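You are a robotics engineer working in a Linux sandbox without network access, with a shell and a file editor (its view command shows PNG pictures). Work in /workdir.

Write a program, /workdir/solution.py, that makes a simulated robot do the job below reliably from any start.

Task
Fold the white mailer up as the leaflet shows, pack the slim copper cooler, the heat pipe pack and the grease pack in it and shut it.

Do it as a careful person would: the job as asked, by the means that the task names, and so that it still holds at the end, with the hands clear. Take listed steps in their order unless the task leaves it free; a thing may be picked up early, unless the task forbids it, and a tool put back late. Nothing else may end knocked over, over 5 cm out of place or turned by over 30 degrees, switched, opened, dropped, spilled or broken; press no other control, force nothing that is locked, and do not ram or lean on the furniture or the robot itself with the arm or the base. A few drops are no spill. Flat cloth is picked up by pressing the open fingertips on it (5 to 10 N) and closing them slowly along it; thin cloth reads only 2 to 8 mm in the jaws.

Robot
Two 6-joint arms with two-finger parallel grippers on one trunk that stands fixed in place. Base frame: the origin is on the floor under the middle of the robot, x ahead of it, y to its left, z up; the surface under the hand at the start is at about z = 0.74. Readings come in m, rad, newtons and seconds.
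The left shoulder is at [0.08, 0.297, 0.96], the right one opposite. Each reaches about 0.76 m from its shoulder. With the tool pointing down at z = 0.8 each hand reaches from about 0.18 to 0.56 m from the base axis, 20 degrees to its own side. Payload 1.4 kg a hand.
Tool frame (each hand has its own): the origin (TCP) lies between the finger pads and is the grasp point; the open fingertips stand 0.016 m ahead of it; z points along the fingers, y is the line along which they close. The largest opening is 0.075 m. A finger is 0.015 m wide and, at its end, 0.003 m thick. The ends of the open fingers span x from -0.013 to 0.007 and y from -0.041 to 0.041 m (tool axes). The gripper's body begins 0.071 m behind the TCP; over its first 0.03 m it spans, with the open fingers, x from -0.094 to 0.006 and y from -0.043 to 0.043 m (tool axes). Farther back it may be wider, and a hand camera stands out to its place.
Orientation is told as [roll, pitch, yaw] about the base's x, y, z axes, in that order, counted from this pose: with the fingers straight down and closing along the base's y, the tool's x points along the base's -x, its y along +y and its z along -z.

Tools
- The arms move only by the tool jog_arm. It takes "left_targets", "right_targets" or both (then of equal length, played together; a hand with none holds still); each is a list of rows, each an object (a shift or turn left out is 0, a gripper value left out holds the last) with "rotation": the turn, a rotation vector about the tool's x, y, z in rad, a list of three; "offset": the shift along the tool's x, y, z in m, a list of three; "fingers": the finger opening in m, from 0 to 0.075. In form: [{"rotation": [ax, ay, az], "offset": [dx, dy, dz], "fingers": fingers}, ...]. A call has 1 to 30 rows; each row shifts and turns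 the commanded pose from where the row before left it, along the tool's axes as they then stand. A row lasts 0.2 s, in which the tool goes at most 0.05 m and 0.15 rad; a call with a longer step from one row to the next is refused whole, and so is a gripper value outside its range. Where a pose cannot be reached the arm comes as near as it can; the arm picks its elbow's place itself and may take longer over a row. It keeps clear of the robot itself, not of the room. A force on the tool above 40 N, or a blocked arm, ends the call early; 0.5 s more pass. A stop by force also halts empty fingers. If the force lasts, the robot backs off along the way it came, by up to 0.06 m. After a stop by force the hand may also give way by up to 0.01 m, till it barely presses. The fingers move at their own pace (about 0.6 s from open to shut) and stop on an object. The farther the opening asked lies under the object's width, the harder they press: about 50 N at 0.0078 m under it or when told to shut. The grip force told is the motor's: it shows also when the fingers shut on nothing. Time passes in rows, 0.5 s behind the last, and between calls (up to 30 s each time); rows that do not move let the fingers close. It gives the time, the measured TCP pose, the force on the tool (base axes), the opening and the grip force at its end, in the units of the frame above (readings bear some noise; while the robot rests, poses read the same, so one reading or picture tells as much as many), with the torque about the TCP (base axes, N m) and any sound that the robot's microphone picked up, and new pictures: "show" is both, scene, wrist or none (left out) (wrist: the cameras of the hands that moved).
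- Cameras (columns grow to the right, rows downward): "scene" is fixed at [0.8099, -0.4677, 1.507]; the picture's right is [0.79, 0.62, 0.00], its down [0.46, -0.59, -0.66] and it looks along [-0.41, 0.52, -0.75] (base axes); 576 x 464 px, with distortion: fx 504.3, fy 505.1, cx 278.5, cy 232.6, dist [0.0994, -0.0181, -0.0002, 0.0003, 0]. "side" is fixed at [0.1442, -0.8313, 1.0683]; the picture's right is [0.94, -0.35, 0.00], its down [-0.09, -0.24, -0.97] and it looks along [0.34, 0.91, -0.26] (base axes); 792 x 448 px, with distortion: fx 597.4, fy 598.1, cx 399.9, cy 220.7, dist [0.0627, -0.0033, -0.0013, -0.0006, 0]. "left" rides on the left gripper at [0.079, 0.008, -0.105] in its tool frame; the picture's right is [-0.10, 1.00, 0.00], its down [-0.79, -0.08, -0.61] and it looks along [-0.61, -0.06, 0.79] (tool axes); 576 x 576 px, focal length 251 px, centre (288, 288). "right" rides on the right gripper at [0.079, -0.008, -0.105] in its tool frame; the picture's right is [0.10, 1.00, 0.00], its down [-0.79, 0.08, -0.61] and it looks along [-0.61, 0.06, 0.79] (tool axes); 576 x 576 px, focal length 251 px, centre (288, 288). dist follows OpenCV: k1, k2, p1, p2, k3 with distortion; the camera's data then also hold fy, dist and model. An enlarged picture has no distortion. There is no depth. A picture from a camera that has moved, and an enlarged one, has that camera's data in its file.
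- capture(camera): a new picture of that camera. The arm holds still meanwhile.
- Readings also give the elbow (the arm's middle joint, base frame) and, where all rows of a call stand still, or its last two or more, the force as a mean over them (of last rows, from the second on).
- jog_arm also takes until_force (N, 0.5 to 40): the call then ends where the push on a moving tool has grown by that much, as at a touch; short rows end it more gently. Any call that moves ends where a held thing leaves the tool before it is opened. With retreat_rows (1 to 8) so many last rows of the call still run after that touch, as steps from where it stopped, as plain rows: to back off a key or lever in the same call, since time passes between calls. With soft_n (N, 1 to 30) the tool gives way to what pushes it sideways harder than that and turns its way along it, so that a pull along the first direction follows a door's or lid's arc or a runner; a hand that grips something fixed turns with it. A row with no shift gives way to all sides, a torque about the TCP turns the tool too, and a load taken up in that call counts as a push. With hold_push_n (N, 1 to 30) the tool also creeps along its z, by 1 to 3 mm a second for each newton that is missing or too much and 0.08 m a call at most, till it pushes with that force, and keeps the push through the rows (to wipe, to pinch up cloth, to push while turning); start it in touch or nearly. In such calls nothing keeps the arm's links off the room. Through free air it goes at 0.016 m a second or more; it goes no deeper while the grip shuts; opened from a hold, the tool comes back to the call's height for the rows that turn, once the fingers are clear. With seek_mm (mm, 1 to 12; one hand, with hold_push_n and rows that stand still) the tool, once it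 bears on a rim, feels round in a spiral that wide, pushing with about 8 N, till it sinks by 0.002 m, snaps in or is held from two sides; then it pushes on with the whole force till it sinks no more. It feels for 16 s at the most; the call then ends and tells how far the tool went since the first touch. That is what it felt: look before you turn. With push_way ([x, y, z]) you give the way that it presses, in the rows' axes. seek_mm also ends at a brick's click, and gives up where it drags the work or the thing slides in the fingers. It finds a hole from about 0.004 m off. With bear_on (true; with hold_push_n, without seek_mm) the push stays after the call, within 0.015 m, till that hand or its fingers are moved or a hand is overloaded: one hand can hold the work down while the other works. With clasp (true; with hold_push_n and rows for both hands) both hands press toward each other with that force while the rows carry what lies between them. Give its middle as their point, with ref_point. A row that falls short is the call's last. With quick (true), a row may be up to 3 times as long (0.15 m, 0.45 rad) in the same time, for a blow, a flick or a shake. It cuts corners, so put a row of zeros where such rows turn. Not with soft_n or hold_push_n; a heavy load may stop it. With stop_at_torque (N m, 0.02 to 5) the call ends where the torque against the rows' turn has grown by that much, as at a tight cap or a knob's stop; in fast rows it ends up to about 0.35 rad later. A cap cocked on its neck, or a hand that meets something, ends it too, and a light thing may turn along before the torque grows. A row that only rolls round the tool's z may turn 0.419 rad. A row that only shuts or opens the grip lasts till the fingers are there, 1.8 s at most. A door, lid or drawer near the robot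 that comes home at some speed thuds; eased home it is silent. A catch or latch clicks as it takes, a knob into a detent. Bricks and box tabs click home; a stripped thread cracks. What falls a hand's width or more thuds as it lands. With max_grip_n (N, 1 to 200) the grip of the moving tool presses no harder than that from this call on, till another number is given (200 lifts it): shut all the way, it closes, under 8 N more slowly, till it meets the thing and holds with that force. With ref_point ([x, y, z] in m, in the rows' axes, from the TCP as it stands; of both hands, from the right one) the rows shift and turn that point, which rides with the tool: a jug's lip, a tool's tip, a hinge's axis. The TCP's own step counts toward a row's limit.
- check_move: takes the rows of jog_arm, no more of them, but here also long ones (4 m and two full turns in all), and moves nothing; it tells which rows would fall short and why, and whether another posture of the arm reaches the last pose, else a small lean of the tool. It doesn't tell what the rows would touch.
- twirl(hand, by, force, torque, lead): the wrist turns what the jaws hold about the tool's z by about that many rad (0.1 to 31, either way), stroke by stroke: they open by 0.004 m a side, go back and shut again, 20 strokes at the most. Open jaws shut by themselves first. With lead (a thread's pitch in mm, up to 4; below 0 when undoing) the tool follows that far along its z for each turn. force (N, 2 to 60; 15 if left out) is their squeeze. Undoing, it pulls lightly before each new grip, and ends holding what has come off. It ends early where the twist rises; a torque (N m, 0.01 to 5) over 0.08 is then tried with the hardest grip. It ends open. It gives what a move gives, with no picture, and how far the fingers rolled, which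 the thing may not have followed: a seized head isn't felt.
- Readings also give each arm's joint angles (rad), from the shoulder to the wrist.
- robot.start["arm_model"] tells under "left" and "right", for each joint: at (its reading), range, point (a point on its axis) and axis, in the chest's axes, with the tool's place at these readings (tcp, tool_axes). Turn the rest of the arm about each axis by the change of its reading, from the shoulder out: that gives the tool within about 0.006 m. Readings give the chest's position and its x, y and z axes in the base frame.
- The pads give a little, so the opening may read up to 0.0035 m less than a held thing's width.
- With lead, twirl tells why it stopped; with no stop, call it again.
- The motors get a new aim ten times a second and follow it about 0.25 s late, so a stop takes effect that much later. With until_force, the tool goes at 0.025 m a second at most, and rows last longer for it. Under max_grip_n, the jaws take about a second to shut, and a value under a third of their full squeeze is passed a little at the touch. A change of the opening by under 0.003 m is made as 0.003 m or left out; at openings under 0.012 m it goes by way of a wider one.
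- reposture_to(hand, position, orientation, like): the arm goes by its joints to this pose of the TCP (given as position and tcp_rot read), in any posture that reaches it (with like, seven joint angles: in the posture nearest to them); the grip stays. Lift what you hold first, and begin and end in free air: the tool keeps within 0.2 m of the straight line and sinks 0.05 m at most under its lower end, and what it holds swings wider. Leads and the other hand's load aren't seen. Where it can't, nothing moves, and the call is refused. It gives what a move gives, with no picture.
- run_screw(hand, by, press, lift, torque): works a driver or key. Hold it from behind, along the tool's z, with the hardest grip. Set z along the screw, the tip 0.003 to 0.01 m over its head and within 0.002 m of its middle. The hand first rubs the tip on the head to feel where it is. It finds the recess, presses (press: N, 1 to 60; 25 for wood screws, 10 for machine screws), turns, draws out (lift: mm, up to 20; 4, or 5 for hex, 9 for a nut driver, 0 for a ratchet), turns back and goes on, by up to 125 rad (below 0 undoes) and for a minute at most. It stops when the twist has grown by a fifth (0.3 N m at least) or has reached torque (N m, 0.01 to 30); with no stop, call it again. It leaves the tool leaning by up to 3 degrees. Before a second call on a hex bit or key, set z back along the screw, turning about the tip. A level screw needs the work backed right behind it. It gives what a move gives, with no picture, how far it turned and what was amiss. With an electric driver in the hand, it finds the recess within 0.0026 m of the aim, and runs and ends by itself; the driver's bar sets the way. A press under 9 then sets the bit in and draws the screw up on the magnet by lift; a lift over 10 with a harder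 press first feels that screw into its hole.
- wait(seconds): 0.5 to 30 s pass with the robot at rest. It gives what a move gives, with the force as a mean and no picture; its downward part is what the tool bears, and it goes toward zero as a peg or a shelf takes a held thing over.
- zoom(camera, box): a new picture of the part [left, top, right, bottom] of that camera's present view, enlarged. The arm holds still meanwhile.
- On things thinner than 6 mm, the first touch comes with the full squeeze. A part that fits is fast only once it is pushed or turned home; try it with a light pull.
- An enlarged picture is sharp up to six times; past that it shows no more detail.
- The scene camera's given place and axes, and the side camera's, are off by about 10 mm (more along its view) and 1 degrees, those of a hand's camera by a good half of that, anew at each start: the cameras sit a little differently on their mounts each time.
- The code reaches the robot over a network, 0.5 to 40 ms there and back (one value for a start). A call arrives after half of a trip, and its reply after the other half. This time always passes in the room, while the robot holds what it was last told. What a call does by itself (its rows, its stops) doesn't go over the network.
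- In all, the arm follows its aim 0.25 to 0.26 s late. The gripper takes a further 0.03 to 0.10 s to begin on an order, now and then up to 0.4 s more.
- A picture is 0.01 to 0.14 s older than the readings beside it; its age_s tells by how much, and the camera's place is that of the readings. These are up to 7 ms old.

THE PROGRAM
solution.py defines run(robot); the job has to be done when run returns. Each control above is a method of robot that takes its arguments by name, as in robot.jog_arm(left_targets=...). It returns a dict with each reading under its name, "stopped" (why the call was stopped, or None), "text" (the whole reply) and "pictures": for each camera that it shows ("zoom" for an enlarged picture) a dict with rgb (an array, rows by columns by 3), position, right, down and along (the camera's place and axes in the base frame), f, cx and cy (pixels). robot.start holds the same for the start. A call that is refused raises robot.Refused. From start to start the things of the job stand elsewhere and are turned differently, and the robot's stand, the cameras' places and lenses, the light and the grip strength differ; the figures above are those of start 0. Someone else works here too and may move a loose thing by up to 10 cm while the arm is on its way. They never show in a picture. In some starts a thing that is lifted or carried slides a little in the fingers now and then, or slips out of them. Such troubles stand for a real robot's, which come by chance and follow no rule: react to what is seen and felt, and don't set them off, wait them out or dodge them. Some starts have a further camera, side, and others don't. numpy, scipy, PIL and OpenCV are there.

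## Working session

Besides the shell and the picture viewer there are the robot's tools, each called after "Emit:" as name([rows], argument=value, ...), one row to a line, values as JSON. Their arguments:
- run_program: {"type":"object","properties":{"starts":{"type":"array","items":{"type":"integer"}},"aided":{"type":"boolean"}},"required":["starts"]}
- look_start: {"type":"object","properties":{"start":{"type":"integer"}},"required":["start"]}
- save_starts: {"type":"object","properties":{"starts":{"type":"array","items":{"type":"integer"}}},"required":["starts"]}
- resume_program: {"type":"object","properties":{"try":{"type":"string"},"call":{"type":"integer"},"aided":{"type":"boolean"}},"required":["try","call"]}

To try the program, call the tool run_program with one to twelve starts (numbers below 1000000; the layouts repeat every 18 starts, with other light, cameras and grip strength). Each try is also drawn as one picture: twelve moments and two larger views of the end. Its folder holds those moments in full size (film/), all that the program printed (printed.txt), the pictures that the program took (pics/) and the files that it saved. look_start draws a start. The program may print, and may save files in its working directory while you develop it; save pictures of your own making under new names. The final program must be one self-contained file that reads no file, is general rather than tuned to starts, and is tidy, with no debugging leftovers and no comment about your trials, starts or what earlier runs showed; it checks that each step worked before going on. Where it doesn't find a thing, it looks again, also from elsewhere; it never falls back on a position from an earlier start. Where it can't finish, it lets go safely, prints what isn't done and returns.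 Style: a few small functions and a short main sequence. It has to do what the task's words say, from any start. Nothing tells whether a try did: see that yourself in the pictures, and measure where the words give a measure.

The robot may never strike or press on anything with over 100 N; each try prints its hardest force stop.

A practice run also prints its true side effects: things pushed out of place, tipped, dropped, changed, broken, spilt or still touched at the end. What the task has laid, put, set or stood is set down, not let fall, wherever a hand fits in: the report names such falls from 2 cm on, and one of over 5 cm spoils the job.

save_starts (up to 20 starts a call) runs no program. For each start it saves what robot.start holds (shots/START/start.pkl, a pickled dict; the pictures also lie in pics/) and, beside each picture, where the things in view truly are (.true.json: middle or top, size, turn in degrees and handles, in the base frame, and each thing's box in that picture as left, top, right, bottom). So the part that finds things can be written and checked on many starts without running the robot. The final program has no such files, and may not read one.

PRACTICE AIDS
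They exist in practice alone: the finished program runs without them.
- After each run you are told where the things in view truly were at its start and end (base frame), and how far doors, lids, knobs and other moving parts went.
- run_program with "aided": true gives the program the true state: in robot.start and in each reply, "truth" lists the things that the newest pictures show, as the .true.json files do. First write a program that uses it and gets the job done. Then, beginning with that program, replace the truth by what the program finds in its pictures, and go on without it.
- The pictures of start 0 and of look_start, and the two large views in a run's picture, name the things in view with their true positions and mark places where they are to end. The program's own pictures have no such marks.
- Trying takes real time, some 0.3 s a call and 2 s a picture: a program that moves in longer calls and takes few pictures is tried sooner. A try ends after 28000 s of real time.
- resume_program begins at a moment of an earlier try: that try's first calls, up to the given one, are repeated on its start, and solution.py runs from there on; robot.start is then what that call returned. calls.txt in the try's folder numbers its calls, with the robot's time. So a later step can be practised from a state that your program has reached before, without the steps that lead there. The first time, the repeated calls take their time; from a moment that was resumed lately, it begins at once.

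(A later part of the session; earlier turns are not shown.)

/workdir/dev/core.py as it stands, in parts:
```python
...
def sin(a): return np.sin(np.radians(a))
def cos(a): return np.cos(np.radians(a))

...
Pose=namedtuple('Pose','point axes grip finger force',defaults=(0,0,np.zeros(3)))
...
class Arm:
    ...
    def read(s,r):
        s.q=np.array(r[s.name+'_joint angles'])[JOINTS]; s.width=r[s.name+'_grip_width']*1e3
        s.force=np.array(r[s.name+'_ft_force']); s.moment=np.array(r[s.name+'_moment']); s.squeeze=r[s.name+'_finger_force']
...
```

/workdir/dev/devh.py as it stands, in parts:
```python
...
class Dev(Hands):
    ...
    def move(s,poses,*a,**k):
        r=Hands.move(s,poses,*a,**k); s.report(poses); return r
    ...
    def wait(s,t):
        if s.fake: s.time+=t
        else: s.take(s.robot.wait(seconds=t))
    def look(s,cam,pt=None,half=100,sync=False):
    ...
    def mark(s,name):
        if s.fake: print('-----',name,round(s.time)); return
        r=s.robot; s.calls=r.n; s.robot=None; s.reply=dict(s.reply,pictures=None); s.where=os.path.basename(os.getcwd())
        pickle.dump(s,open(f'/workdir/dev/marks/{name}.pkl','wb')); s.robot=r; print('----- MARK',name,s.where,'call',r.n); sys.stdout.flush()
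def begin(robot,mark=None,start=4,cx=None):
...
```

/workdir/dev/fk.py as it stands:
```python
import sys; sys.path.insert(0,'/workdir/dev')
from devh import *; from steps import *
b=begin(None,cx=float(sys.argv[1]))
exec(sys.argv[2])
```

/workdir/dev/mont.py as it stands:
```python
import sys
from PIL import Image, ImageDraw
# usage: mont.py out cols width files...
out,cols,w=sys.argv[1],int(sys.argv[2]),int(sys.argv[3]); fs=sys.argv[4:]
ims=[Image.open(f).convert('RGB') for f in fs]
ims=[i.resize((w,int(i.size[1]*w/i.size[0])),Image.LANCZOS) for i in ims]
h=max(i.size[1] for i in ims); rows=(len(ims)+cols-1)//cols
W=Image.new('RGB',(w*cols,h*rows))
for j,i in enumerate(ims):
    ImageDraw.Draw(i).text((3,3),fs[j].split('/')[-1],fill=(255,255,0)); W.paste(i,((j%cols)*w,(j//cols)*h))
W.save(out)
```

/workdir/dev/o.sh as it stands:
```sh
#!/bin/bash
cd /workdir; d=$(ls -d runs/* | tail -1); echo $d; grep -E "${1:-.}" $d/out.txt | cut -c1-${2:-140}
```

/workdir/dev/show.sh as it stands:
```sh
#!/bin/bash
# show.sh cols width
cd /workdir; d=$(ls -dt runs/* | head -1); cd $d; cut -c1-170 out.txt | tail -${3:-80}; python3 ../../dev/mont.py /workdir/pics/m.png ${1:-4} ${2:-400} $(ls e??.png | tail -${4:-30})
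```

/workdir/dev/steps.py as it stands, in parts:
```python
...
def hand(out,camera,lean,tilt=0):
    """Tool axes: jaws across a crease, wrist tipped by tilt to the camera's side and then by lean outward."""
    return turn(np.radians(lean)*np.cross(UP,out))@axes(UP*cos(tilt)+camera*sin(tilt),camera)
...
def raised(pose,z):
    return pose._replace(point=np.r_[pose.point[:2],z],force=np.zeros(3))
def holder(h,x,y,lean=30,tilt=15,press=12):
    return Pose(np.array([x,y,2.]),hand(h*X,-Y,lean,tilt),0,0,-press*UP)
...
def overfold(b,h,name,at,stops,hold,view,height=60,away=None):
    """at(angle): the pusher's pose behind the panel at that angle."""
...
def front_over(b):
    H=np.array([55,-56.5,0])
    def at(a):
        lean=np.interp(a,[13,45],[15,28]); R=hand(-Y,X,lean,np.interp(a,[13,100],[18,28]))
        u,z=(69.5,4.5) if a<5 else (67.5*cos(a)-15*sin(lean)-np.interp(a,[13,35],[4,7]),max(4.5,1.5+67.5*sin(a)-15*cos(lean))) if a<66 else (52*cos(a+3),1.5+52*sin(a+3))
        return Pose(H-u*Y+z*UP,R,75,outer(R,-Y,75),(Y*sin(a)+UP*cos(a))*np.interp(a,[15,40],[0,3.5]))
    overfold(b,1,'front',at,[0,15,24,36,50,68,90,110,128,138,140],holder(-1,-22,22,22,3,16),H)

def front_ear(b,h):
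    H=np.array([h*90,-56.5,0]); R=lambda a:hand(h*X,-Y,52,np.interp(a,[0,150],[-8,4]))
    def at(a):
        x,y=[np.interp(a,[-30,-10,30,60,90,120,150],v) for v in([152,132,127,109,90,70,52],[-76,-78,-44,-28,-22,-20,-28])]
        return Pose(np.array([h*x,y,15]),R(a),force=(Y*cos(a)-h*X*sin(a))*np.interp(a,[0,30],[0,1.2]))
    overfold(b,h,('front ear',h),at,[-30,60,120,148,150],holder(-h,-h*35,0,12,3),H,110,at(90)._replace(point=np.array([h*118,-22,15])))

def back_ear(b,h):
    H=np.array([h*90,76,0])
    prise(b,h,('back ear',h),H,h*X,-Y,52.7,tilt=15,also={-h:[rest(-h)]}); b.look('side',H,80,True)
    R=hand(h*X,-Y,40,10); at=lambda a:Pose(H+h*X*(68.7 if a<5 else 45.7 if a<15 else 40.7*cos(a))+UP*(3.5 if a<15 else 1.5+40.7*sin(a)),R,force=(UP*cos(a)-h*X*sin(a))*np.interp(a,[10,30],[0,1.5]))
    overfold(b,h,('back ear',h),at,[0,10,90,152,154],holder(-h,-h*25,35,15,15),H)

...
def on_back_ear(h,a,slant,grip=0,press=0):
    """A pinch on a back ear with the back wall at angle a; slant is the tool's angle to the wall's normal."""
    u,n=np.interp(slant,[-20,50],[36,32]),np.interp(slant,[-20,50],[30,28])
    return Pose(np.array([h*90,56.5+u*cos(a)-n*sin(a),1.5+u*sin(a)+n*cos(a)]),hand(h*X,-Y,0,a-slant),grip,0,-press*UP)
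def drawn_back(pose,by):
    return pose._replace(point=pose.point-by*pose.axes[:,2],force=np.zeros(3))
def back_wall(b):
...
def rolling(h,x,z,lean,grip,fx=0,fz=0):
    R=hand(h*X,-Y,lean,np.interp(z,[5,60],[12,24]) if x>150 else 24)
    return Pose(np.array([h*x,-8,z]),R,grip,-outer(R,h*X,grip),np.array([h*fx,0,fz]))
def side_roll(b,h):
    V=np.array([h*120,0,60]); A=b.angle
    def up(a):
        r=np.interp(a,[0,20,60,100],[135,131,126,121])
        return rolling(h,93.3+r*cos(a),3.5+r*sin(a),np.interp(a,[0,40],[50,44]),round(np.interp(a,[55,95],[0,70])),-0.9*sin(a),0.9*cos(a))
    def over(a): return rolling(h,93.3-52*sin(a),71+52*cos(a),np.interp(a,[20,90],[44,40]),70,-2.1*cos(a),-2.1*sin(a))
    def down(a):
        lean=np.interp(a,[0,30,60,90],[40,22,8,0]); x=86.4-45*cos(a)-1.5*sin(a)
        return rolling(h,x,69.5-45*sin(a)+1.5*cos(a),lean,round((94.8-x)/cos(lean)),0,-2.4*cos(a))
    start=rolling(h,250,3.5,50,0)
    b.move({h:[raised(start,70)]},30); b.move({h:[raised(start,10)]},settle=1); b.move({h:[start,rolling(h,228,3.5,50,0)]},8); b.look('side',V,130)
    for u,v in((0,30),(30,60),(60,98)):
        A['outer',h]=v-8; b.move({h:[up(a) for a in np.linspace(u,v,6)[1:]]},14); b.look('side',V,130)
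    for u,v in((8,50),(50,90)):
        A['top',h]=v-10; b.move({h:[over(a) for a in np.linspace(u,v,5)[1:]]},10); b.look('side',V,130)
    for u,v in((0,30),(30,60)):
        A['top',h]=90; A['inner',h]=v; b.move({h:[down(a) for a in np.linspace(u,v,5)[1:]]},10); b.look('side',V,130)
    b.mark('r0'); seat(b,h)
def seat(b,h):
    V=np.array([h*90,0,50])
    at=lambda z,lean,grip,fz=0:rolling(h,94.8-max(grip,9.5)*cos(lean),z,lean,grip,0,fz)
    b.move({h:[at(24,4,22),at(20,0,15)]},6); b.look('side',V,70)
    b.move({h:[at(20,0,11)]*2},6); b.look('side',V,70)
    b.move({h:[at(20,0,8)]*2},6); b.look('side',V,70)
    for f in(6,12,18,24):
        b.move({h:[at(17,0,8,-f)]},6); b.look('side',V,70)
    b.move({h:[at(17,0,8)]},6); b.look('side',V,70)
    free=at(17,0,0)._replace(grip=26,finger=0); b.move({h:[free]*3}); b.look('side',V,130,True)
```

Emit:
resume_program(try="049_start4", call=315, aided=true)

```text
start 4: the program ran to its end; ended at 291 s after 27 calls; force stops 0; side effects: parcel left back ear is still touched; parcel right side is still touched; parcel right inner is still touched; picture: runs/050_start4/film.png
truly, at the start (base frame, m): white mailer middle [0.359, 0.013, 0.741], turned -90.0 degrees; slim copper cooler middle [0.464, 0.322, 0.748], turned 128.0 degrees; white mailer inside top [0.363, 0.013, 0.743], turned -90.0 degrees; heat pipe pack middle [0.448, -0.297, 0.748], turned -32.0 degrees; grease pack middle [0.633, 0.233, 0.748], turned -173.0 degrees; white mailer right outer wall middle [0.358, -0.115, 0.741], turned to -0.0 degrees (shut 90.0, open 0.0); white mailer right front ear middle [0.269, -0.101, 0.741], turned to -0.0 degrees (shut 90.0, open 0.0); white mailer right wall top middle [0.358,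 -0.152, 0.741], turned to 0.0 degrees (shut 90.0, open 0.0); white mailer right inner wall middle [0.358, -0.189, 0.741], turned to 0.0 degrees (shut 90.0, open 0.0); white mailer right back ear middle [0.448, -0.103, 0.741], turned to 0.0 degrees (shut 90.0, open 0.0); white mailer front wall middle [0.269, 0.014, 0.741], turned to 0.0 degrees (shut 90.0, open 0.0); white mailer back wall middle [0.45, 0.012, 0.741], turned to -0.0 degrees (shut 90.0, open 0.0); white mailer right lid wing middle [0.538, -0.096, 0.741], turned to 0.0 degrees (shut 90.0, open 0.0); white mailer left front ear middle [0.271, 0.129, 0.741], turned to -0.0 degrees (shut 90.0, open 0.0); white mailer lid middle [0.539, 0.011, 0.741], turned to -0.0 degrees (shut 90.0, open 0.0); white mailer left outer wall middle [0.361, 0.14, 0.741], turned to -0.0 degrees (shut 90.0, open 0.0)
truly, at the end (base frame, m): white mailer middle [0.365, 0.016, 0.741], turned -88.0 degrees; slim copper cooler middle [0.464, 0.322, 0.748], turned 128.0 degrees; heat pipe pack middle [0.448, -0.297, 0.748], turned -32.0 degrees; grease pack middle [0.633, 0.233, 0.748], turned -173.0 degrees; white mailer right inner wall middle [0.368, -0.061, 0.782], turned to 104.8 degrees (shut 90.0, open 0.0); white mailer right outer wall middle [0.369, -0.077, 0.776], turned to 89.1 degrees (shut 90.0, open 0.0); white mailer left back ear middle [0.394, 0.107, 0.776], turned to 90.7 degrees (shut 90.0, open 0.0); white mailer right front ear middle [0.332, -0.075, 0.777], turned to 89.3 degrees (shut 90.0, open 0.0); white mailer right wall top middle [0.369, -0.075, 0.812], turned to 55.3 degrees (shut 90.0, open 0.0); white mailer right back ear middle [0.402, -0.072, 0.776], turned to 89.5 degrees (shut 90.0, open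 0.0); white mailer left front ear middle [0.324, 0.107, 0.777], turned to 85.4 degrees (shut 90.0, open 0.0); white mailer left outer wall middle [0.359, 0.144, 0.742], turned to 0.2 degrees (shut 90.0, open 0.0); white mailer left wall top middle [0.358, 0.181, 0.742], turned to -0.8 degrees (shut 90.0, open 0.0); white mailer left lid wing middle [0.424, 0.126, 0.864], turned to 0.2 degrees (shut 90.0, open 0.0); white mailer front wall middle [0.303, 0.014, 0.775], turned to 81.6 degrees (shut 90.0, open 0.0); white mailer back wall middle [0.423, 0.019, 0.776], turned to 86.6 degrees (shut 90.0, open 0.0)
truly, parts that move: white mailer right outer wall turns from 90 (shut) to 0 (open) degrees: -0 at the start, -0 to 90.4 on the way, 89.1 at the end; white mailer right front ear turns from 90 (shut) to 0 (open) degrees: -0 at the start, -0 to 94.8 on the way, 89.3 at the end; white mailer right wall top turns from 90 (shut) to 0 (open) degrees: 0 at the start, -1 to 69.8 on the way, 55.3 at the end; white mailer right inner wall turns from 90 (shut) to 0 (open) degrees: 0 at the start, 0 to 117.5 on the way, 104.8 at the end; white mailer right back ear turns from 90 (shut) to 0 (open) degrees: 0 at the start, 0 to 90.4 on the way, 89.5 at the end; white mailer front wall turns from 90 (shut) to 0 (open) degrees: 0 at the start, 0 to 81.6 on the way, 81.6 at the end; white mailer back wall turns from 90 (shut) to 0 (open) degrees: -0 at the start, -0 to 86.6 on the way, 86.6 at the end; white mailer right lid wing turns from 90 (shut) to 0 (open) degrees: 0 at the start, 0 to 0.1 on the way, 0.1 at the end
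```

```bash
cd /workdir; dev/show.sh 4 400 26 8
```

```text
   STOPPED stopped in row 5 (right hand): the held thing left the tool; the commanded pose is now the measured one
R [78. -8. 24.] e [-1.9 -3.3  3.2] F [-0. -0.  2.] w 16.0/5 t 278
R [78. -8. 24.] e [-1.7 -3.6  1.9] F [ 5. -6.  6.] w 15.6/4 t 279
  >> e01 i+=110 o+=90 t+=62 | ([0.362, 0.017, 0.741], -89.0, 0)
R [85. -8. 24.] e [ 2.  -2.8  1.3] F [ 7. -6.  6.] w 8.7/22 t 281
  >> e02 i+=118 | ([0.363, 0.018, 0.742], -89.0, 0)
R [85. -8. 17.] e [ 1.4 -3.   7.7] F [ 3. -3. 14.] w 8.7/21 t 285
  >> e03  | ([0.363, 0.018, 0.742], -89.0, 0)
R [85. -8. 17.] e [ 0.6 -4.3  6.2] F [ 1. -2. 19.] w 8.7/22 t 286
  >> e04  | ([0.363, 0.018, 0.742], -88.0, 0)
R [85. -8. 17.] e [ 1.3 -4.5  5.5] F [ 2. -2. 27.] w 8.7/21 t 287
  >> e05  | ([0.363, 0.018, 0.742], -88.0, 0)
R [85. -8. 17.] e [ 3.6 -8.9 -0.1] F [ 2. -2. 30.] w 8.7/21 t 288
  >> e06  | ([0.363, 0.018, 0.742], -88.0, 0)
R [85. -8. 17.] e [ 2.2 -1.7  8.8] F [ 3. -1.  4.] w 8.7/22 t 290
  >> e07 t+=63 | ([0.363, 0.018, 0.741], -88.0, 0)
R [85. -8. 17.] e [-4.6  5.1 10.9] F [ 3. -2.  0.] w 25.8/1 t 291
  >> e08 F=82 i+=105 t+=55 | ([0.365, 0.016, 0.741], -88.0, 0)
```

```bash
cd /workdir; python3 - <<'E'
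s=open('dev/steps.py').read()
i=s.index("    def over(a)")
s=s[:i]+'''    def over(a):
        r=np.interp(a,[40,90],[52,29]); lean=np.interp(a,[20,90,130],[44,40,28]); f=115/r; x=93.3-r*sin(a)-1.5*cos(a)
        return rolling(h,x,69.5+r*cos(a)+1.5*sin(a),lean,round(np.interp(a,[40,80],[70,35]) if a<80 else max(28,(94.8-x)/cos(lean))),-f*cos(min(a,90)),-f*sin(a))
    def down(a):
        lean=np.interp(a,[45,60,80],[28,12,2]); r=np.interp(a,[45,65],[23,45]); x=86.4-r*cos(a)-1.5*sin(a)
        return rolling(h,x,69.5-r*sin(a)+1.5*cos(a),lean,round((94.8-x)/cos(lean)),0,-110/r*cos(a))
    start=rolling(h,250,3.5,50,0)
    b.move({h:[raised(start,70)]},30); b.move({h:[raised(start,10)]},settle=1); b.move({h:[start,rolling(h,228,3.5,50,0)]},8)
    for u,v in((0,30),(30,60),(60,98)):
        A['outer',h]=v-8; b.move({h:[up(a) for a in np.linspace(u,v,6)[1:]]},14)
    b.mark('ru')
    for u,v in((8,50),(50,90),(90,110),(110,130)):
        A['top',h]=v-10; b.move({h:[over(a) for a in np.linspace(u,v,5)[1:]]},10); b.look('side',V,130)
    b.wait(3); b.look('side',V,130)
    for u,v in((45,60),(60,72),(72,82)):
        A['top',h]=90; A['inner',h]=v; b.move({h:[down(a) for a in np.linspace(u,v,4)[1:]]},10); b.look('side',V,130)
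    b.mark('r0'); seat(b,h)
def seat(b,h):
    V=np.array([h*90,0,50])
    at=lambda z,lean,grip,fz=0:rolling(h,94.8-max(grip,9.5)*cos(lean),z,lean,grip,0,fz)
    b.move({h:[at(24,0,0)]*4},6); b.look('side',V,70)
    free=at(24,0,0)._replace(grip=26,finger=0); b.move({h:[free]*3}); b.look('side',V,130,True)
'''
open('dev/steps.py','w').write(s)
E
cat > solution.py <<'E'
import sys; sys.path.insert(0,'/workdir/dev')
from devh import *; from steps import *
def run(robot):
    b=begin(robot,'bw')
    b.move({1:[raised(drawn_back(on_back_ear(1,60,20,26),50),110)]})
    side_roll(b,1)
E
```

```text
(no output)
```

Emit:
resume_program(try="047_start4", call=283, aided=true)

```text
start 4: the program ran to its end; ended at 288 s after 45 calls; force stops 0; side effects: parcel left back ear is still touched; parcel right inner is still touched; picture: runs/051_start4/film.png
truly, at the start (base frame, m): white mailer middle [0.359, 0.013, 0.741], turned -90.0 degrees; slim copper cooler middle [0.464, 0.322, 0.748], turned 128.0 degrees; white mailer inside top [0.363, 0.013, 0.743], turned -90.0 degrees; heat pipe pack middle [0.448, -0.297, 0.748], turned -32.0 degrees; grease pack middle [0.633, 0.233, 0.748], turned -173.0 degrees; white mailer right outer wall middle [0.358, -0.115, 0.741], turned to -0.0 degrees (shut 90.0, open 0.0); white mailer right front ear middle [0.269, -0.101, 0.741], turned to -0.0 degrees (shut 90.0, open 0.0); white mailer right wall top middle [0.358, -0.152, 0.741], turned to 0.0 degrees (shut 90.0, open 0.0); white mailer right inner wall middle [0.358, -0.189, 0.741], turned to 0.0 degrees (shut 90.0, open 0.0); white mailer right back ear middle [0.448, -0.103, 0.741], turned to 0.0 degrees (shut 90.0, open 0.0); white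 mailer front wall middle [0.269, 0.014, 0.741], turned to 0.0 degrees (shut 90.0, open 0.0); white mailer back wall middle [0.45, 0.012, 0.741], turned to -0.0 degrees (shut 90.0, open 0.0); white mailer right lid wing middle [0.538, -0.096, 0.741], turned to 0.0 degrees (shut 90.0, open 0.0); white mailer left front ear middle [0.271, 0.129, 0.741], turned to -0.0 degrees (shut 90.0, open 0.0); white mailer lid middle [0.539, 0.011, 0.741], turned to -0.0 degrees (shut 90.0, open 0.0); white mailer left outer wall middle [0.361, 0.14, 0.741], turned to -0.0 degrees (shut 90.0, open 0.0)
truly, at the end (base frame, m): white mailer middle [0.363, 0.017, 0.742], turned -89.0 degrees; slim copper cooler middle [0.464, 0.322, 0.748], turned 128.0 degrees; heat pipe pack middle [0.448, -0.297, 0.748], turned -32.0 degrees; grease pack middle [0.633, 0.233, 0.748], turned -173.0 degrees; white mailer right outer wall middle [0.364, -0.076, 0.776], turned to 89.5 degrees (shut 90.0, open 0.0); white mailer right inner wall middle [0.364, -0.064, 0.78], turned to 107.8 degrees (shut 90.0, open 0.0); white mailer left back ear middle [0.394, 0.107, 0.776], turned to 91.7 degrees (shut 90.0, open 0.0); white mailer right front ear middle [0.328, -0.074, 0.778], turned to 89.4 degrees (shut 90.0, open 0.0); white mailer right wall top middle [0.364, -0.074, 0.811], turned to 60.4 degrees (shut 90.0, open 0.0); white mailer right back ear middle [0.398, -0.072, 0.776], turned to 89.5 degrees (shut 90.0, open 0.0); white mailer left front ear middle [0.324, 0.108, 0.778], turned to 85.4 degrees (shut 90.0, open 0.0); white mailer left outer wall middle [0.36, 0.145, 0.742], turned to 0.3 degrees (shut 90.0, open 0.0); white mailer left wall top middle [0.359, 0.182, 0.742], turned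 to -0.8 degrees (shut 90.0, open 0.0); white mailer left lid wing middle [0.424, 0.126, 0.864], turned to 0.2 degrees (shut 90.0, open 0.0); white mailer back wall middle [0.421, 0.018, 0.776], turned to 86.4 degrees (shut 90.0, open 0.0); white mailer front wall middle [0.301, 0.016, 0.775], turned to 81.3 degrees (shut 90.0, open 0.0)
truly, parts that move: white mailer right outer wall turns from 90 (shut) to 0 (open) degrees: -0 at the start, -0 to 90.4 on the way, 89.5 at the end; white mailer right front ear turns from 90 (shut) to 0 (open) degrees: -0 at the start, -0 to 94.5 on the way, 89.4 at the end; white mailer right wall top turns from 90 (shut) to 0 (open) degrees: 0 at the start, -1 to 71 on the way, 60.4 at the end; white mailer right inner wall turns from 90 (shut) to 0 (open) degrees: 0 at the start, 0 to 112.6 on the way, 107.8 at the end; white mailer right back ear turns from 90 (shut) to 0 (open) degrees: 0 at the start, 0 to 92.4 on the way, 89.5 at the end; white mailer front wall turns from 90 (shut) to 0 (open) degrees: 0 at the start, 0 to 81.3 on the way, 81.3 at the end; white mailer back wall turns from 90 (shut) to 0 (open) degrees: -0 at the start, -0 to 86.6 on the way, 86.4 at the end; white mailer right lid wing turns from 90 (shut) to 0 (open) degrees: 0 at the start, 0 to 0.1 on the way, 0.1 at the end
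```

```bash
cd /workdir; dev/show.sh 4 400 28 8
```

```text
R [250.  -8.  10.] e [ 1.7  0.2 -0.3] F [ 1. -1. -2.] w 0.0/44 t 261
R [228.  -8.   4.] e [ 2.2 -1.5 -0.7] F [ 5.  5. -4.] w 0.0/44 t 262
R [206.  -8.  68.] e [ 0.6 -7.8 -1.9] F [ 3.  6. -4.] w 0.0/44 t 264
R [156.  -8. 113.] e [ 0.5 -1.2  0.7] F [ 3.  0. -4.] w 10.1/0 t 266
R [ 76.  -8. 124.] e [-0.3 -4.9 -2.6] F [ 2. -1.  5.] w 69.9/0 t 268
----- MARK ru 051_start4 call 299
R [ 56.  -8. 101.] e [-1.2 -4.2 -0.6] F [ 5. -6.  5.] w 61.2/1 t 269
  >> e01 fe+=90 i+=33 o+=90 t+=24 | ([0.363, 0.015, 0.741], -88.0, 0)
R [64. -8. 71.] e [ 4.2 -0.4 -3.3] F [1. 1. 7.] w 40.7/1 t 271
  >> e02 be+=92 be-=91 fe+=89 i+=34 o+=87 t+=70 | ([0.363, 0.016, 0.741], -88.0, 0)
   STOPPED stopped in row 5 (right hand): the held thing left the tool; the commanded pose is now the measured one
R [67. -8. 61.] e [1.  0.2 1.6] F [ 0. -0.  0.] w 32.1/3 t 273
  >> e03 fe+=94 i+=52 o+=90 t+=71 | ([0.363, 0.016, 0.741], -88.0, 0)
   STOPPED stopped in row 4 (right hand): the held thing left the tool; the commanded pose is now the measured one
R [72. -8. 52.] e [-2.   1.3  4.2] F [ 0. -1.  1.] w 27.2/3 t 275
  >> e04 fe+=94 i+=72 o+=90 t+=68 | ([0.363, 0.016, 0.741], -88.0, 0)
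  >> e05  | ([0.363, 0.016, 0.741], -88.0, 0)
R [65. -8. 36.] e [ 0.1  1.1 -0.4] F [ 4. -2.  2.] w 30.4/0 t 281
  >> e06 be+=91 fe+=89 i+=86 o+=89 t+=66 | ([0.363, 0.017, 0.741], -89.0, 0)
R [71. -8. 27.] e [-1.8  0.9  1. ] F [ 5. -4.  4.] w 23.8/1 t 283
  >> e07 i+=96 | ([0.363, 0.017, 0.742], -89.0, 0)
R [79. -8. 25.] e [-2.4  1.1  1.1] F [ 5. -4.  3.] w 15.2/3 t 284
  >> e08 be+=90 i+=107 o+=90 | ([0.363, 0.017, 0.742], -89.0, 0)
----- MARK r0 051_start4 call 322
R [85. -8. 24.] e [1.3 0.9 1.7] F [ 6. -4.  4.] w 8.6/52 t 286
  >> e09 be-=92 i+=113 t+=67 | ([0.363, 0.018, 0.742], -89.0, 0)
R [85. -8. 24.] e [1.2 2.2 2.8] F [1. 1. 1.] w 26.4/1 t 288
  >> e10 i+=108 t+=60 | ([0.363, 0.017, 0.742], -89.0, 0)
```

```bash
cd /workdir; sed -i "s/\[0,15,24,36,50,68,90,110,128,138,140\]/[0,15,24,36,50,68,90,110,128,140,150,154]/" dev/steps.py
python3 dev/fk.py 360 "b.angle['back ear',1]=b.angle['back ear',-1]=92
front_over(b)" | tail -12
cat > solution.py <<'E'
import sys; sys.path.insert(0,'/workdir/dev')
from devh import *; from steps import *
def run(robot):
    b=begin(robot,'fp')
    front_over(b); b.mark('fw')
    for t in (5,20): b.wait(t); b.look('side',np.array([0,-50,30]),130)
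E
```

```text
R [ 55. -22.  41.] q [45, 17, 136, -15, 89, -49] 
L [-22.  22.   2.] q [30, 41, 105, 16, 73, 34] 
R [ 55. -15.  33.] q [44, 20, 135, -17, 88, -50] 
L [-22.  22.   2.] q [30, 41, 105, 16, 73, 34] 
R [ 55. -10.  25.] q [44, 22, 135, -18, 88, -51] ARM:42
L [-22.  22.   2.] q [30, 41, 105, 16, 73, 34] ARM:42
R [55. -9. 22.] q [44, 23, 135, -19, 87, -51] ARM:40
L [-22.  22.   2.] q [30, 41, 105, 16, 73, 34] ARM:40
   extra [ 0. -0.  0.] [0. 0. 0.]
R [ 55. -74.  48.] q [55, 11, 140, -10, 98, -41] 
R [ 55. -74. 110.] q [55, 0, 134, 7, 98, -42] 
L [-22.  22.  60.] q [30, 34, 102, 26, 73, 34] 
```

Emit:
resume_program(try="033_start4", call=151, aided=true)

```text
start 4: the program ran to its end; ended at 201 s after 41 calls; force stops 0; side effects: none; picture: runs/052_start4/film.png
truly, at the start (base frame, m): white mailer middle [0.359, 0.013, 0.741], turned -90.0 degrees; slim copper cooler middle [0.464, 0.322, 0.748], turned 128.0 degrees; white mailer inside top [0.363, 0.013, 0.743], turned -90.0 degrees; heat pipe pack middle [0.448, -0.297, 0.748], turned -32.0 degrees; grease pack middle [0.633, 0.233, 0.748], turned -173.0 degrees; white mailer right outer wall middle [0.358, -0.115, 0.741], turned to -0.0 degrees (shut 90.0, open 0.0); white mailer right front ear middle [0.269, -0.101, 0.741], turned to -0.0 degrees (shut 90.0, open 0.0); white mailer right wall top middle [0.358, -0.152, 0.741], turned to 0.0 degrees (shut 90.0, open 0.0); white mailer right inner wall middle [0.358, -0.189, 0.741], turned to 0.0 degrees (shut 90.0, open 0.0); white mailer right back ear middle [0.448, -0.103, 0.741], turned to 0.0 degrees (shut 90.0, open 0.0); white mailer front wall middle [0.269, 0.014, 0.741], turned to 0.0 degrees (shut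 90.0, open 0.0); white mailer back wall middle [0.45, 0.012, 0.741], turned to -0.0 degrees (shut 90.0, open 0.0); white mailer right lid wing middle [0.538, -0.096, 0.741], turned to 0.0 degrees (shut 90.0, open 0.0); white mailer left front ear middle [0.271, 0.129, 0.741], turned to -0.0 degrees (shut 90.0, open 0.0); white mailer lid middle [0.539, 0.011, 0.741], turned to -0.0 degrees (shut 90.0, open 0.0); white mailer left outer wall middle [0.361, 0.14, 0.741], turned to -0.0 degrees (shut 90.0, open 0.0)
truly, at the end (base frame, m): white mailer middle [0.362, 0.014, 0.742], turned -88.0 degrees; slim copper cooler middle [0.464, 0.322, 0.748], turned 128.0 degrees; white mailer inside top [0.366, 0.014, 0.743], turned -88.0 degrees; heat pipe pack middle [0.448, -0.297, 0.748], turned -32.0 degrees; grease pack middle [0.633, 0.233, 0.748], turned -173.0 degrees; white mailer front wall middle [0.306, 0.012, 0.775], turned to 90.8 degrees (shut 90.0, open 0.0); white mailer back wall middle [0.453, 0.017, 0.742], turned to -0.0 degrees (shut 90.0, open 0.0); white mailer left back ear middle [0.449, 0.106, 0.767], turned to 91.4 degrees (shut 90.0, open 0.0); white mailer left front ear middle [0.29, 0.123, 0.774], turned to -32.6 degrees (shut 90.0, open 0.0); white mailer right front ear middle [0.296, -0.099, 0.774], turned to -32.6 degrees (shut 90.0, open 0.0); white mailer left outer wall middle [0.359, 0.142, 0.742], turned to 0.1 degrees (shut 90.0, open 0.0); white mailer right back ear middle [0.454, -0.072, 0.767], turned to 91.7 degrees (shut 90.0, open 0.0); white mailer left wall top middle [0.358, 0.179, 0.742], turned to -0.8 degrees (shut 90.0, open 0.0); white mailer right outer wall middle [0.366, -0.113, 0.742], turned to 0.1 degrees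 (shut 90.0, open 0.0); white mailer lid middle [0.542, 0.019, 0.742], turned to -0.0 degrees (shut 90.0, open 0.0); white mailer right wall top middle [0.367, -0.151, 0.742], turned to -1.0 degrees (shut 90.0, open 0.0)
truly, parts that move: white mailer right outer wall turns from 90 (shut) to 0 (open) degrees: -0 at the start, -0 to 0.1 on the way, 0.1 at the end; white mailer right front ear turns from 90 (shut) to 0 (open) degrees: -0 at the start, -63.8 to -0 on the way, -32.6 at the end; white mailer right wall top turns from 90 (shut) to 0 (open) degrees: 0 at the start, -1.1 to 0 on the way, -1 at the end; white mailer right inner wall turns from 90 (shut) to 0 (open) degrees: 0 at the start, 0 to 8.3 on the way, 8.3 at the end; white mailer right back ear turns from 90 (shut) to 0 (open) degrees: 0 at the start, 0 to 91.7 on the way, 91.7 at the end; white mailer front wall turns from 90 (shut) to 0 (open) degrees: 0 at the start, 0 to 156.7 on the way, 90.8 at the end; white mailer back wall turns from 90 (shut) to 0 (open) degrees: -0 at the start, -0 to -0 on the way, -0 at the end; white mailer right lid wing turns from 90 (shut) to 0 (open) degrees: 0 at the start, 0 to 0 on the way, 0 at the end
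```

```bash
cd /workdir; dev/show.sh 4 400 24 8
```

```text
L [-21.  13.  -1.] e [0.5 0.2 1.2] F [-1.  2. 18.] w 0.0/45 t 158
R [ 55. -73.  51.] e [ 2.2 -2.  -3.6] F [-3. -2. -8.] w 74.9/2 t 159
L [-21.  13.  -1.] e [ 0.1 -0.   1.1] F [ 0.  4. 16.] w 0.0/44 t 159
R [ 55. -54.  53.] e [ 5.9  0.7 -2.2] F [ 7. -9.  1.] w 74.9/2 t 160
L [-21.  13.  -1.] e [0.9 2.2 1.5] F [ 0.  4. 16.] w 0.0/45 t 160
R [ 55. -36.  49.] e [1.  4.9 1.5] F [ 6. -8.  3.] w 74.7/1 t 161
L [-21.  13.  -1.] e [0.6 1.8 0.7] F [ 1.  2. 18.] w 0.0/44 t 161
R [ 55. -22.  41.] e [-2.3  6.3  2.7] F [ 6. -8.  4.] w 74.7/1 t 163
L [-21.  13.  -1.] e [0.8 1.7 0.8] F [-3.  1. 20.] w 0.0/45 t 163
R [ 55. -15.  33.] e [-2.9  3.6  5.4] F [  6. -10.   9.] w 74.5/0 t 164
L [-21.  13.  -1.] e [ 0.1  0.6 -0.3] F [-1.  2. 21.] w 0.0/44 t 164
R [ 55. -10.  25.] e [-3.6  2.1  7.8] F [  8. -11.  16.] w 74.5/0 t 165
L [-21.  13.  -1.] e [ 0.4  1.  -0.3] F [-2.  1. 21.] w 0.0/44 t 165
R [55. -9. 22.] e [-3.1  1.2  6.8] F [  8. -10.  17.] w 74.5/0 t 166
L [-21.  13.  -1.] e [-0.2 -0.1 -0.9] F [-1.  2. 20.] w 0.0/45 t 166
   extra [-3.6  2.8 -4.8] [-1.2 -1.2  0. ]
  >> e01 F=150 be+=92 be-=91 fe+=-37 fe-=-37 i+=8 t+=-1 | ([0.362, 0.014, 0.741], -88.0, 0)
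R [ 55. -74.  48.] e [ 2.6 -2.3 -3.3] F [-3.  3. -3.] w 74.5/0 t 172
R [ 55. -74. 110.] e [ 2.  -0.5 -1.1] F [ 1.  1. -5.] w 74.5/0 t 174
L [-21.  13.  60.] e [ 2.5 -4.1 -0.6] F [-1. -1. -5.] w 0.0/45 t 174
  >> e02 F=91 fe+=-33 fe-=-33 i-=10 | ([0.362, 0.014, 0.742], -88.0, 0)
----- MARK fw 052_start4 call 188
  >> e03  | ([0.362, 0.014, 0.742], -88.0, 0)
  >> e04  | ([0.362, 0.014, 0.742], -88.0, 0)
```

```bash
cd /workdir; python3 - <<'E'
s=open('dev/steps.py').read()
i=s.index("def front_ear"); j=s.index("def back_ear")
s=s[:i]+'''def front_ear(b,h):
    H=np.array([h*90,-56.5,0]); R=lambda a:hand(h*X,-Y,np.interp(a,[-45,30],[44,52]),np.interp(a,[-45,0,150],[-18,-8,4]))
    def at(a):
        x,y=[np.interp(a,[-60,-45,-10,30,60,90,120,150],v) for v in([146,122,127,125,109,90,70,52],[-104,-101,-72,-44,-28,-22,-20,-28])]
        return Pose(np.array([h*x,y,15]),R(a),force=(Y*cos(a)-h*X*sin(a))*np.interp(a,[-30,0],[0,1.2]))
    overfold(b,h,('front ear',h),at,[-60,-45,60,120,148,150],holder(-h,-h*35,0,12,3),H,110,at(90)._replace(point=np.array([h*118,-22,15])))

'''+s[j:]
open('dev/steps.py','w').write(s)
E
python3 dev/fk.py 355 "b.angle['back ear',1]=b.angle['back ear',-1]=92; b.angle['front']=90; b.angle['front ear',1]=b.angle['front ear',-1]=-33
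front_ear(b,1)" | grep ^R
cat > solution.py <<'E'
import sys; sys.path.insert(0,'/workdir/dev')
from devh import *; from steps import *
def run(robot):
    b=begin(robot,'fw')
    front_ear(b,1); front_ear(b,-1); b.mark('fe2')
    back_wall(b); b.mark('bw')
    b.move({1:[raised(drawn_back(on_back_ear(1,60,20,26),50),110)]})
    side_roll(b,1)
E
```

```text
R [ 146. -104.  110.] q [12, 21, 124, 46, 45, 0] 
R [ 146. -104.   23.] q [12, 38, 127, 27, 45, 0] 
R [ 146. -104.   15.] q [12, 39, 127, 25, 45, 0] TABLE:24
R [ 122. -101.   15.] q [17, 39, 126, 21, 44, 7] fe+:-1(f+1 t28) TABLE:24
R [109. -28.  15.] q [12, 40, 126, 1, 39, 17] 
R [ 70. -20.  15.] q [19, 39, 130, -17, 43, 32] 
R [ 53. -27.  15.] q [22, 38, 134, -26, 46, 39] 
R [ 52. -28.  15.] q [23, 38, 134, -27, 46, 39] 
R [118 -22  15] q [10, 39, 128, -1, 39, 17] 
R [118 -22 110] q [10, 21, 125, 19, 39, 17] 
```

Emit:
resume_program(try="052_start4", call=188, aided=true)

```text
start 4: the program ran to its end; ended at 291 s after 144 calls; force stops 0; side effects: parcel left back ear is still touched; parcel right side is still touched; parcel right inner is still touched; picture: runs/053_start4/film.png
truly, at the start (base frame, m): white mailer middle [0.359, 0.013, 0.741], turned -90.0 degrees; slim copper cooler middle [0.464, 0.322, 0.748], turned 128.0 degrees; white mailer inside top [0.363, 0.013, 0.743], turned -90.0 degrees; heat pipe pack middle [0.448, -0.297, 0.748], turned -32.0 degrees; grease pack middle [0.633, 0.233, 0.748], turned -173.0 degrees; white mailer right outer wall middle [0.358, -0.115, 0.741], turned to -0.0 degrees (shut 90.0, open 0.0); white mailer right front ear middle [0.269, -0.101, 0.741], turned to -0.0 degrees (shut 90.0, open 0.0); white mailer right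 wall top middle [0.358, -0.152, 0.741], turned to 0.0 degrees (shut 90.0, open 0.0); white mailer right inner wall middle [0.358, -0.189, 0.741], turned to 0.0 degrees (shut 90.0, open 0.0); white mailer right back ear middle [0.448, -0.103, 0.741], turned to 0.0 degrees (shut 90.0, open 0.0); white mailer front wall middle [0.269, 0.014, 0.741], turned to 0.0 degrees (shut 90.0, open 0.0); white mailer back wall middle [0.45, 0.012, 0.741], turned to -0.0 degrees (shut 90.0, open 0.0); white mailer right lid wing middle [0.538, -0.096, 0.741], turned to 0.0 degrees (shut 90.0, open 0.0); white mailer left front ear middle [0.271, 0.129, 0.741], turned to -0.0 degrees (shut 90.0, open 0.0); white mailer lid middle [0.539, 0.011, 0.741], turned to -0.0 degrees (shut 90.0, open 0.0); white mailer left outer wall middle [0.361, 0.14, 0.741], turned to -0.0 degrees (shut 90.0, open 0.0)
truly, at the end (base frame, m): white mailer middle [0.365, 0.012, 0.741], turned -89.0 degrees; slim copper cooler middle [0.464, 0.322, 0.748], turned 128.0 degrees; white mailer inside top [0.369, 0.012, 0.743], turned -89.0 degrees; heat pipe pack middle [0.448, -0.297, 0.748], turned -32.0 degrees; grease pack middle [0.633, 0.233, 0.748], turned -173.0 degrees; white mailer right inner wall middle [0.367, -0.064, 0.778], turned to 62.0 degrees (shut 90.0, open 0.0); white mailer right outer wall middle [0.367, -0.082, 0.776], turned to 89.1 degrees (shut 90.0, open 0.0); white mailer left back ear middle [0.398, 0.101, 0.776], turned to 91.9 degrees (shut 90.0, open 0.0); white mailer right front ear middle [0.333, -0.079, 0.776], turned to 89.4 degrees (shut 90.0, open 0.0); white mailer right wall top middle [0.367, -0.079, 0.809], turned to 97.2 degrees (shut 90.0, open 0.0); white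 mailer right back ear middle [0.401, -0.078, 0.776], turned to 89.4 degrees (shut 90.0, open 0.0); white mailer left front ear middle [0.33, 0.103, 0.776], turned to 84.5 degrees (shut 90.0, open 0.0); white mailer left outer wall middle [0.363, 0.139, 0.742], turned to 0.4 degrees (shut 90.0, open 0.0); white mailer left wall top middle [0.363, 0.176, 0.742], turned to -0.8 degrees (shut 90.0, open 0.0); white mailer left lid wing middle [0.429, 0.12, 0.864], turned to 0.2 degrees (shut 90.0, open 0.0); white mailer front wall middle [0.307, 0.011, 0.775], turned to 86.1 degrees (shut 90.0, open 0.0)
truly, parts that move: white mailer right outer wall turns from 90 (shut) to 0 (open) degrees: -0 at the start, -0 to 90.4 on the way, 89.1 at the end; white mailer right front ear turns from 90 (shut) to 0 (open) degrees: -0 at the start, -63.8 to 148.9 on the way, 89.4 at the end; white mailer right wall top turns from 90 (shut) to 0 (open) degrees: 0 at the start, -1.1 to 97.9 on the way, 97.2 at the end; white mailer right inner wall turns from 90 (shut) to 0 (open) degrees: 0 at the start, 0 to 64.1 on the way, 62 at the end; white mailer right back ear turns from 90 (shut) to 0 (open) degrees: 0 at the start, 0 to 92.3 on the way, 89.4 at the end; white mailer front wall turns from 90 (shut) to 0 (open) degrees: 0 at the start, 0 to 156.7 on the way, 86.1 at the end; white mailer back wall turns from 90 (shut) to 0 (open) degrees: -0 at the start, -0 to 85.7 on the way, 85.7 at the end; white mailer right lid wing turns from 90 (shut) to 0 (open) degrees: 0 at the start, 0 to 0.1 on the way, 0.1 at the end
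```

```bash
cd /workdir; dev/o.sh '>>|STOP|MARK|SOUND|extra'
```

```text
runs/053_start4
   extra [0.3 0.6 1.3] [-0.1 -0.3  0. ]
  >> e01 F=85 fe+=148 | ([0.362, 0.014, 0.741], -88.0, 0)
  >> e02 fe+=87 | ([0.362, 0.014, 0.742], -88.0, 0)
   extra [0.6 1.2 0.2] [-1.1 -0.5  0. ]
  >> e03 fe-=146 | ([0.364, 0.008, 0.741], -88.0, 0)
  >> e04 fe-=85 | ([0.364, 0.009, 0.742], -88.0, 0)
----- MARK fe2 053_start4 call 238
  >> e05 be-=90 | ([0.364, 0.009, 0.742], -88.0, 0)
  >> e06 B=27 | ([0.365, 0.008, 0.741], -88.0, 0)
  >> e07 be+=90 | ([0.365, 0.008, 0.741], -88.0, 0)
  >> e08 B=59 | ([0.365, 0.009, 0.741], -88.0, 0)
  >> e09  | ([0.365, 0.009, 0.741], -88.0, 0)
  >> e10 B=85 | ([0.366, 0.009, 0.742], -88.0, 0)
  >> e11  | ([0.366, 0.009, 0.742], -88.0, 0)
----- MARK bw 053_start4 call 287
----- MARK ru 053_start4 call 303
  >> e12 fe+=90 i+=33 o+=90 t+=26 | ([0.366, 0.009, 0.741], -88.0, 0)
  >> e13 be+=92 i+=35 t+=62 | ([0.366, 0.011, 0.741], -88.0, 0)
  >> e14 i+=36 o+=89 t+=88 | ([0.366, 0.011, 0.741], -89.0, 0)
  >> e15 be+=89 be-=91 i+=48 t+=93 | ([0.366, 0.011, 0.741], -89.0, 0)
  >> e16 i+=46 t+=94 | ([0.366, 0.011, 0.741], -89.0, 0)
  >> e17 fe+=93 i+=51 o+=90 t+=97 | ([0.366, 0.011, 0.741], -89.0, 0)
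  >> e18 i+=63 | ([0.366, 0.011, 0.741], -89.0, 0)
  >> e19 fe+=91 t+=98 | ([0.366, 0.011, 0.742], -89.0, 0)
----- MARK r0 053_start4 call 326
  >> e20 fe+=89 i+=64 | ([0.365, 0.012, 0.742], -89.0, 0)
  >> e21 F=86 i+=62 o+=89 | ([0.365, 0.012, 0.741], -89.0, 0)
```

```bash
cd /workdir; dev/show.sh 3 520 22 6
```

```text
R [ 76.  -8. 124.] e [ 0.1 -3.8 -2.2] F [ 2. -1.  6.] w 69.9/0 t 272
----- MARK ru 053_start4 call 303
R [ 56.  -8. 101.] e [-1.1 -3.  -2.5] F [ 4. -5.  5.] w 61.2/0 t 273
  >> e12 fe+=90 i+=33 o+=90 t+=26 | ([0.366, 0.009, 0.741], -88.0, 0)
R [64. -8. 71.] e [ 1.7  0.9 -0.7] F [-1.  1.  7.] w 39.9/1 t 275
  >> e13 be+=92 i+=35 t+=62 | ([0.366, 0.011, 0.741], -88.0, 0)
R [67. -8. 61.] e [ 2.  -0.1 -1.5] F [ 1. -1. -2.] w 34.2/0 t 277
  >> e14 i+=36 o+=89 t+=88 | ([0.366, 0.011, 0.741], -89.0, 0)
R [72. -8. 52.] e [-0.7  0.7  1.6] F [ 2. -1.  0.] w 26.8/2 t 279
  >> e15 be+=89 be-=91 i+=48 t+=93 | ([0.366, 0.011, 0.741], -89.0, 0)
  >> e16 i+=46 t+=94 | ([0.366, 0.011, 0.741], -89.0, 0)
R [65. -8. 36.] e [-1.4  2.7  2.8] F [ 6. -5.  5.] w 29.8/2 t 285
  >> e17 fe+=93 i+=51 o+=90 t+=97 | ([0.366, 0.011, 0.741], -89.0, 0)
R [71. -8. 27.] e [-0.9  3.   3. ] F [ 5. -4.  4.] w 23.4/1 t 286
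  >> e18 i+=63 | ([0.366, 0.011, 0.741], -89.0, 0)
R [79. -8. 25.] e [-5.   2.6  5. ] F [ 8. -5.  4.] w 21.7/44 t 288
  >> e19 fe+=91 t+=98 | ([0.366, 0.011, 0.742], -89.0, 0)
----- MARK r0 053_start4 call 326
R [85. -8. 24.] e [-4.2  1.7  6.1] F [10. -5.  6.] w 21.3/56 t 290
  >> e20 fe+=89 i+=64 | ([0.365, 0.012, 0.742], -89.0, 0)
R [85. -8. 24.] e [-5.6  1.7  3. ] F [ 5. -4.  2.] w 26.2/1 t 291
  >> e21 F=86 i+=62 o+=89 | ([0.365, 0.012, 0.741], -89.0, 0)
```

View /workdir/pics/m.png

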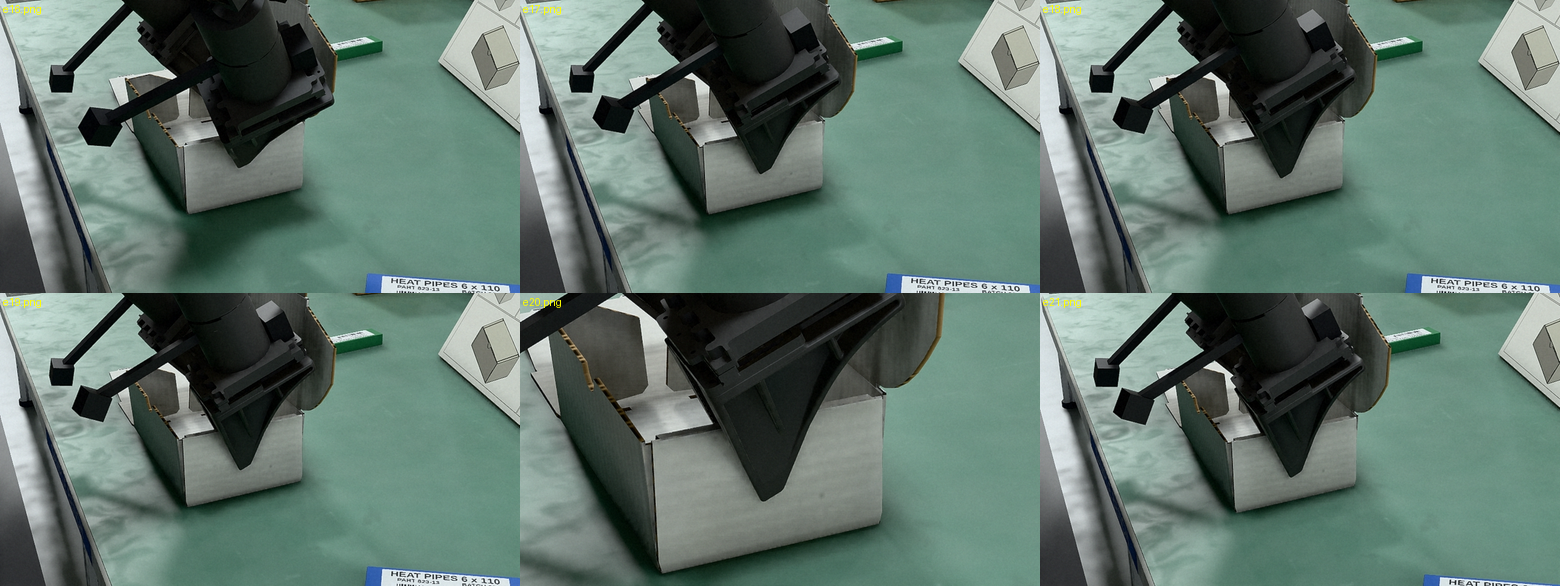

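```bash
cd /workdir; python3 - <<'E'
s=open('dev/steps.py').read()
i=s.index("def side_roll")
s=s[:i]+'''def side_roll(b,h,skip=False):
    V=np.array([h*120,0,60]); A=b.angle
    def up(a):
        r=np.interp(a,[0,20,60,100],[135,131,126,121])
        return rolling(h,93.3+r*cos(a),3.5+r*sin(a),np.interp(a,[0,40],[50,44]),round(np.interp(a,[55,95],[0,70])),-0.9*sin(a),0.9*cos(a))
    def over(a):
        r=np.interp(a,[40,90],[52,29]); lean=np.interp(a,[20,90,130],[44,40,28]); f=115/r; x=93.3-r*sin(a)-1.5*cos(a)
        return rolling(h,x,69.5+r*cos(a)+1.5*sin(a),lean,round(np.interp(a,[40,80],[70,35]) if a<80 else max(28,(94.8-x)/cos(lean))),-f*cos(min(a,90)),-f*sin(a))
    def down(a):
        lean=np.interp(a,[48,60,70],[28,14,2]); r=np.interp(a,[48,66],[23,62]); x=86.4-r*cos(a)-1.5*sin(a)
        return rolling(h,x,68.7-r*sin(a)+1.5*cos(a),lean,round((94.8-x)/cos(lean)),0,-110/r*cos(a))
    if not skip:
        start=rolling(h,250,3.5,50,0)
        b.move({h:[raised(start,70)]},30); b.move({h:[raised(start,10)]},settle=1); b.move({h:[start,rolling(h,228,3.5,50,0)]},8)
        for u,v in((0,30),(30,60),(60,98)):
            A['outer',h]=v-8; b.move({h:[up(a) for a in np.linspace(u,v,6)[1:]]},14)
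        b.mark('ru')
    for u,v in((8,50),(50,90),(90,130)):
        A['top',h]=v-10; b.move({h:[over(a) for a in np.linspace(u,v,5)[1:]]},10); b.look('side',V,130)
    for u,v in((48,60),(60,70)):
        A['top',h]=90; A['inner',h]=v; b.move({h:[down(a) for a in np.linspace(u,v,5)[1:]]},10); b.look('side',V,130)
    b.mark('r0'); seat(b,h)
def seat(b,h):
    V=np.array([h*90,0,50])
    shut=rolling(h,89.9,10,0,0)
    b.move({h:[shut]*3},6); b.look('side',V,70)
    b.move({h:[shut]*3},6); b.look('side',V,70)
    b.move({h:[shut._replace(grip=14)]*3}); b.look('side',V,70)
    b.move({h:[shut._replace(grip=26)]*3}); b.look('side',V,130,True)
'''
open('dev/steps.py','w').write(s)
E
cat > solution.py <<'E'
import sys; sys.path.insert(0,'/workdir/dev')
from devh import *; from steps import *
def run(robot):
    b=begin(robot,'ru')
    side_roll(b,1,True)
E
```

```text
(no output)
```

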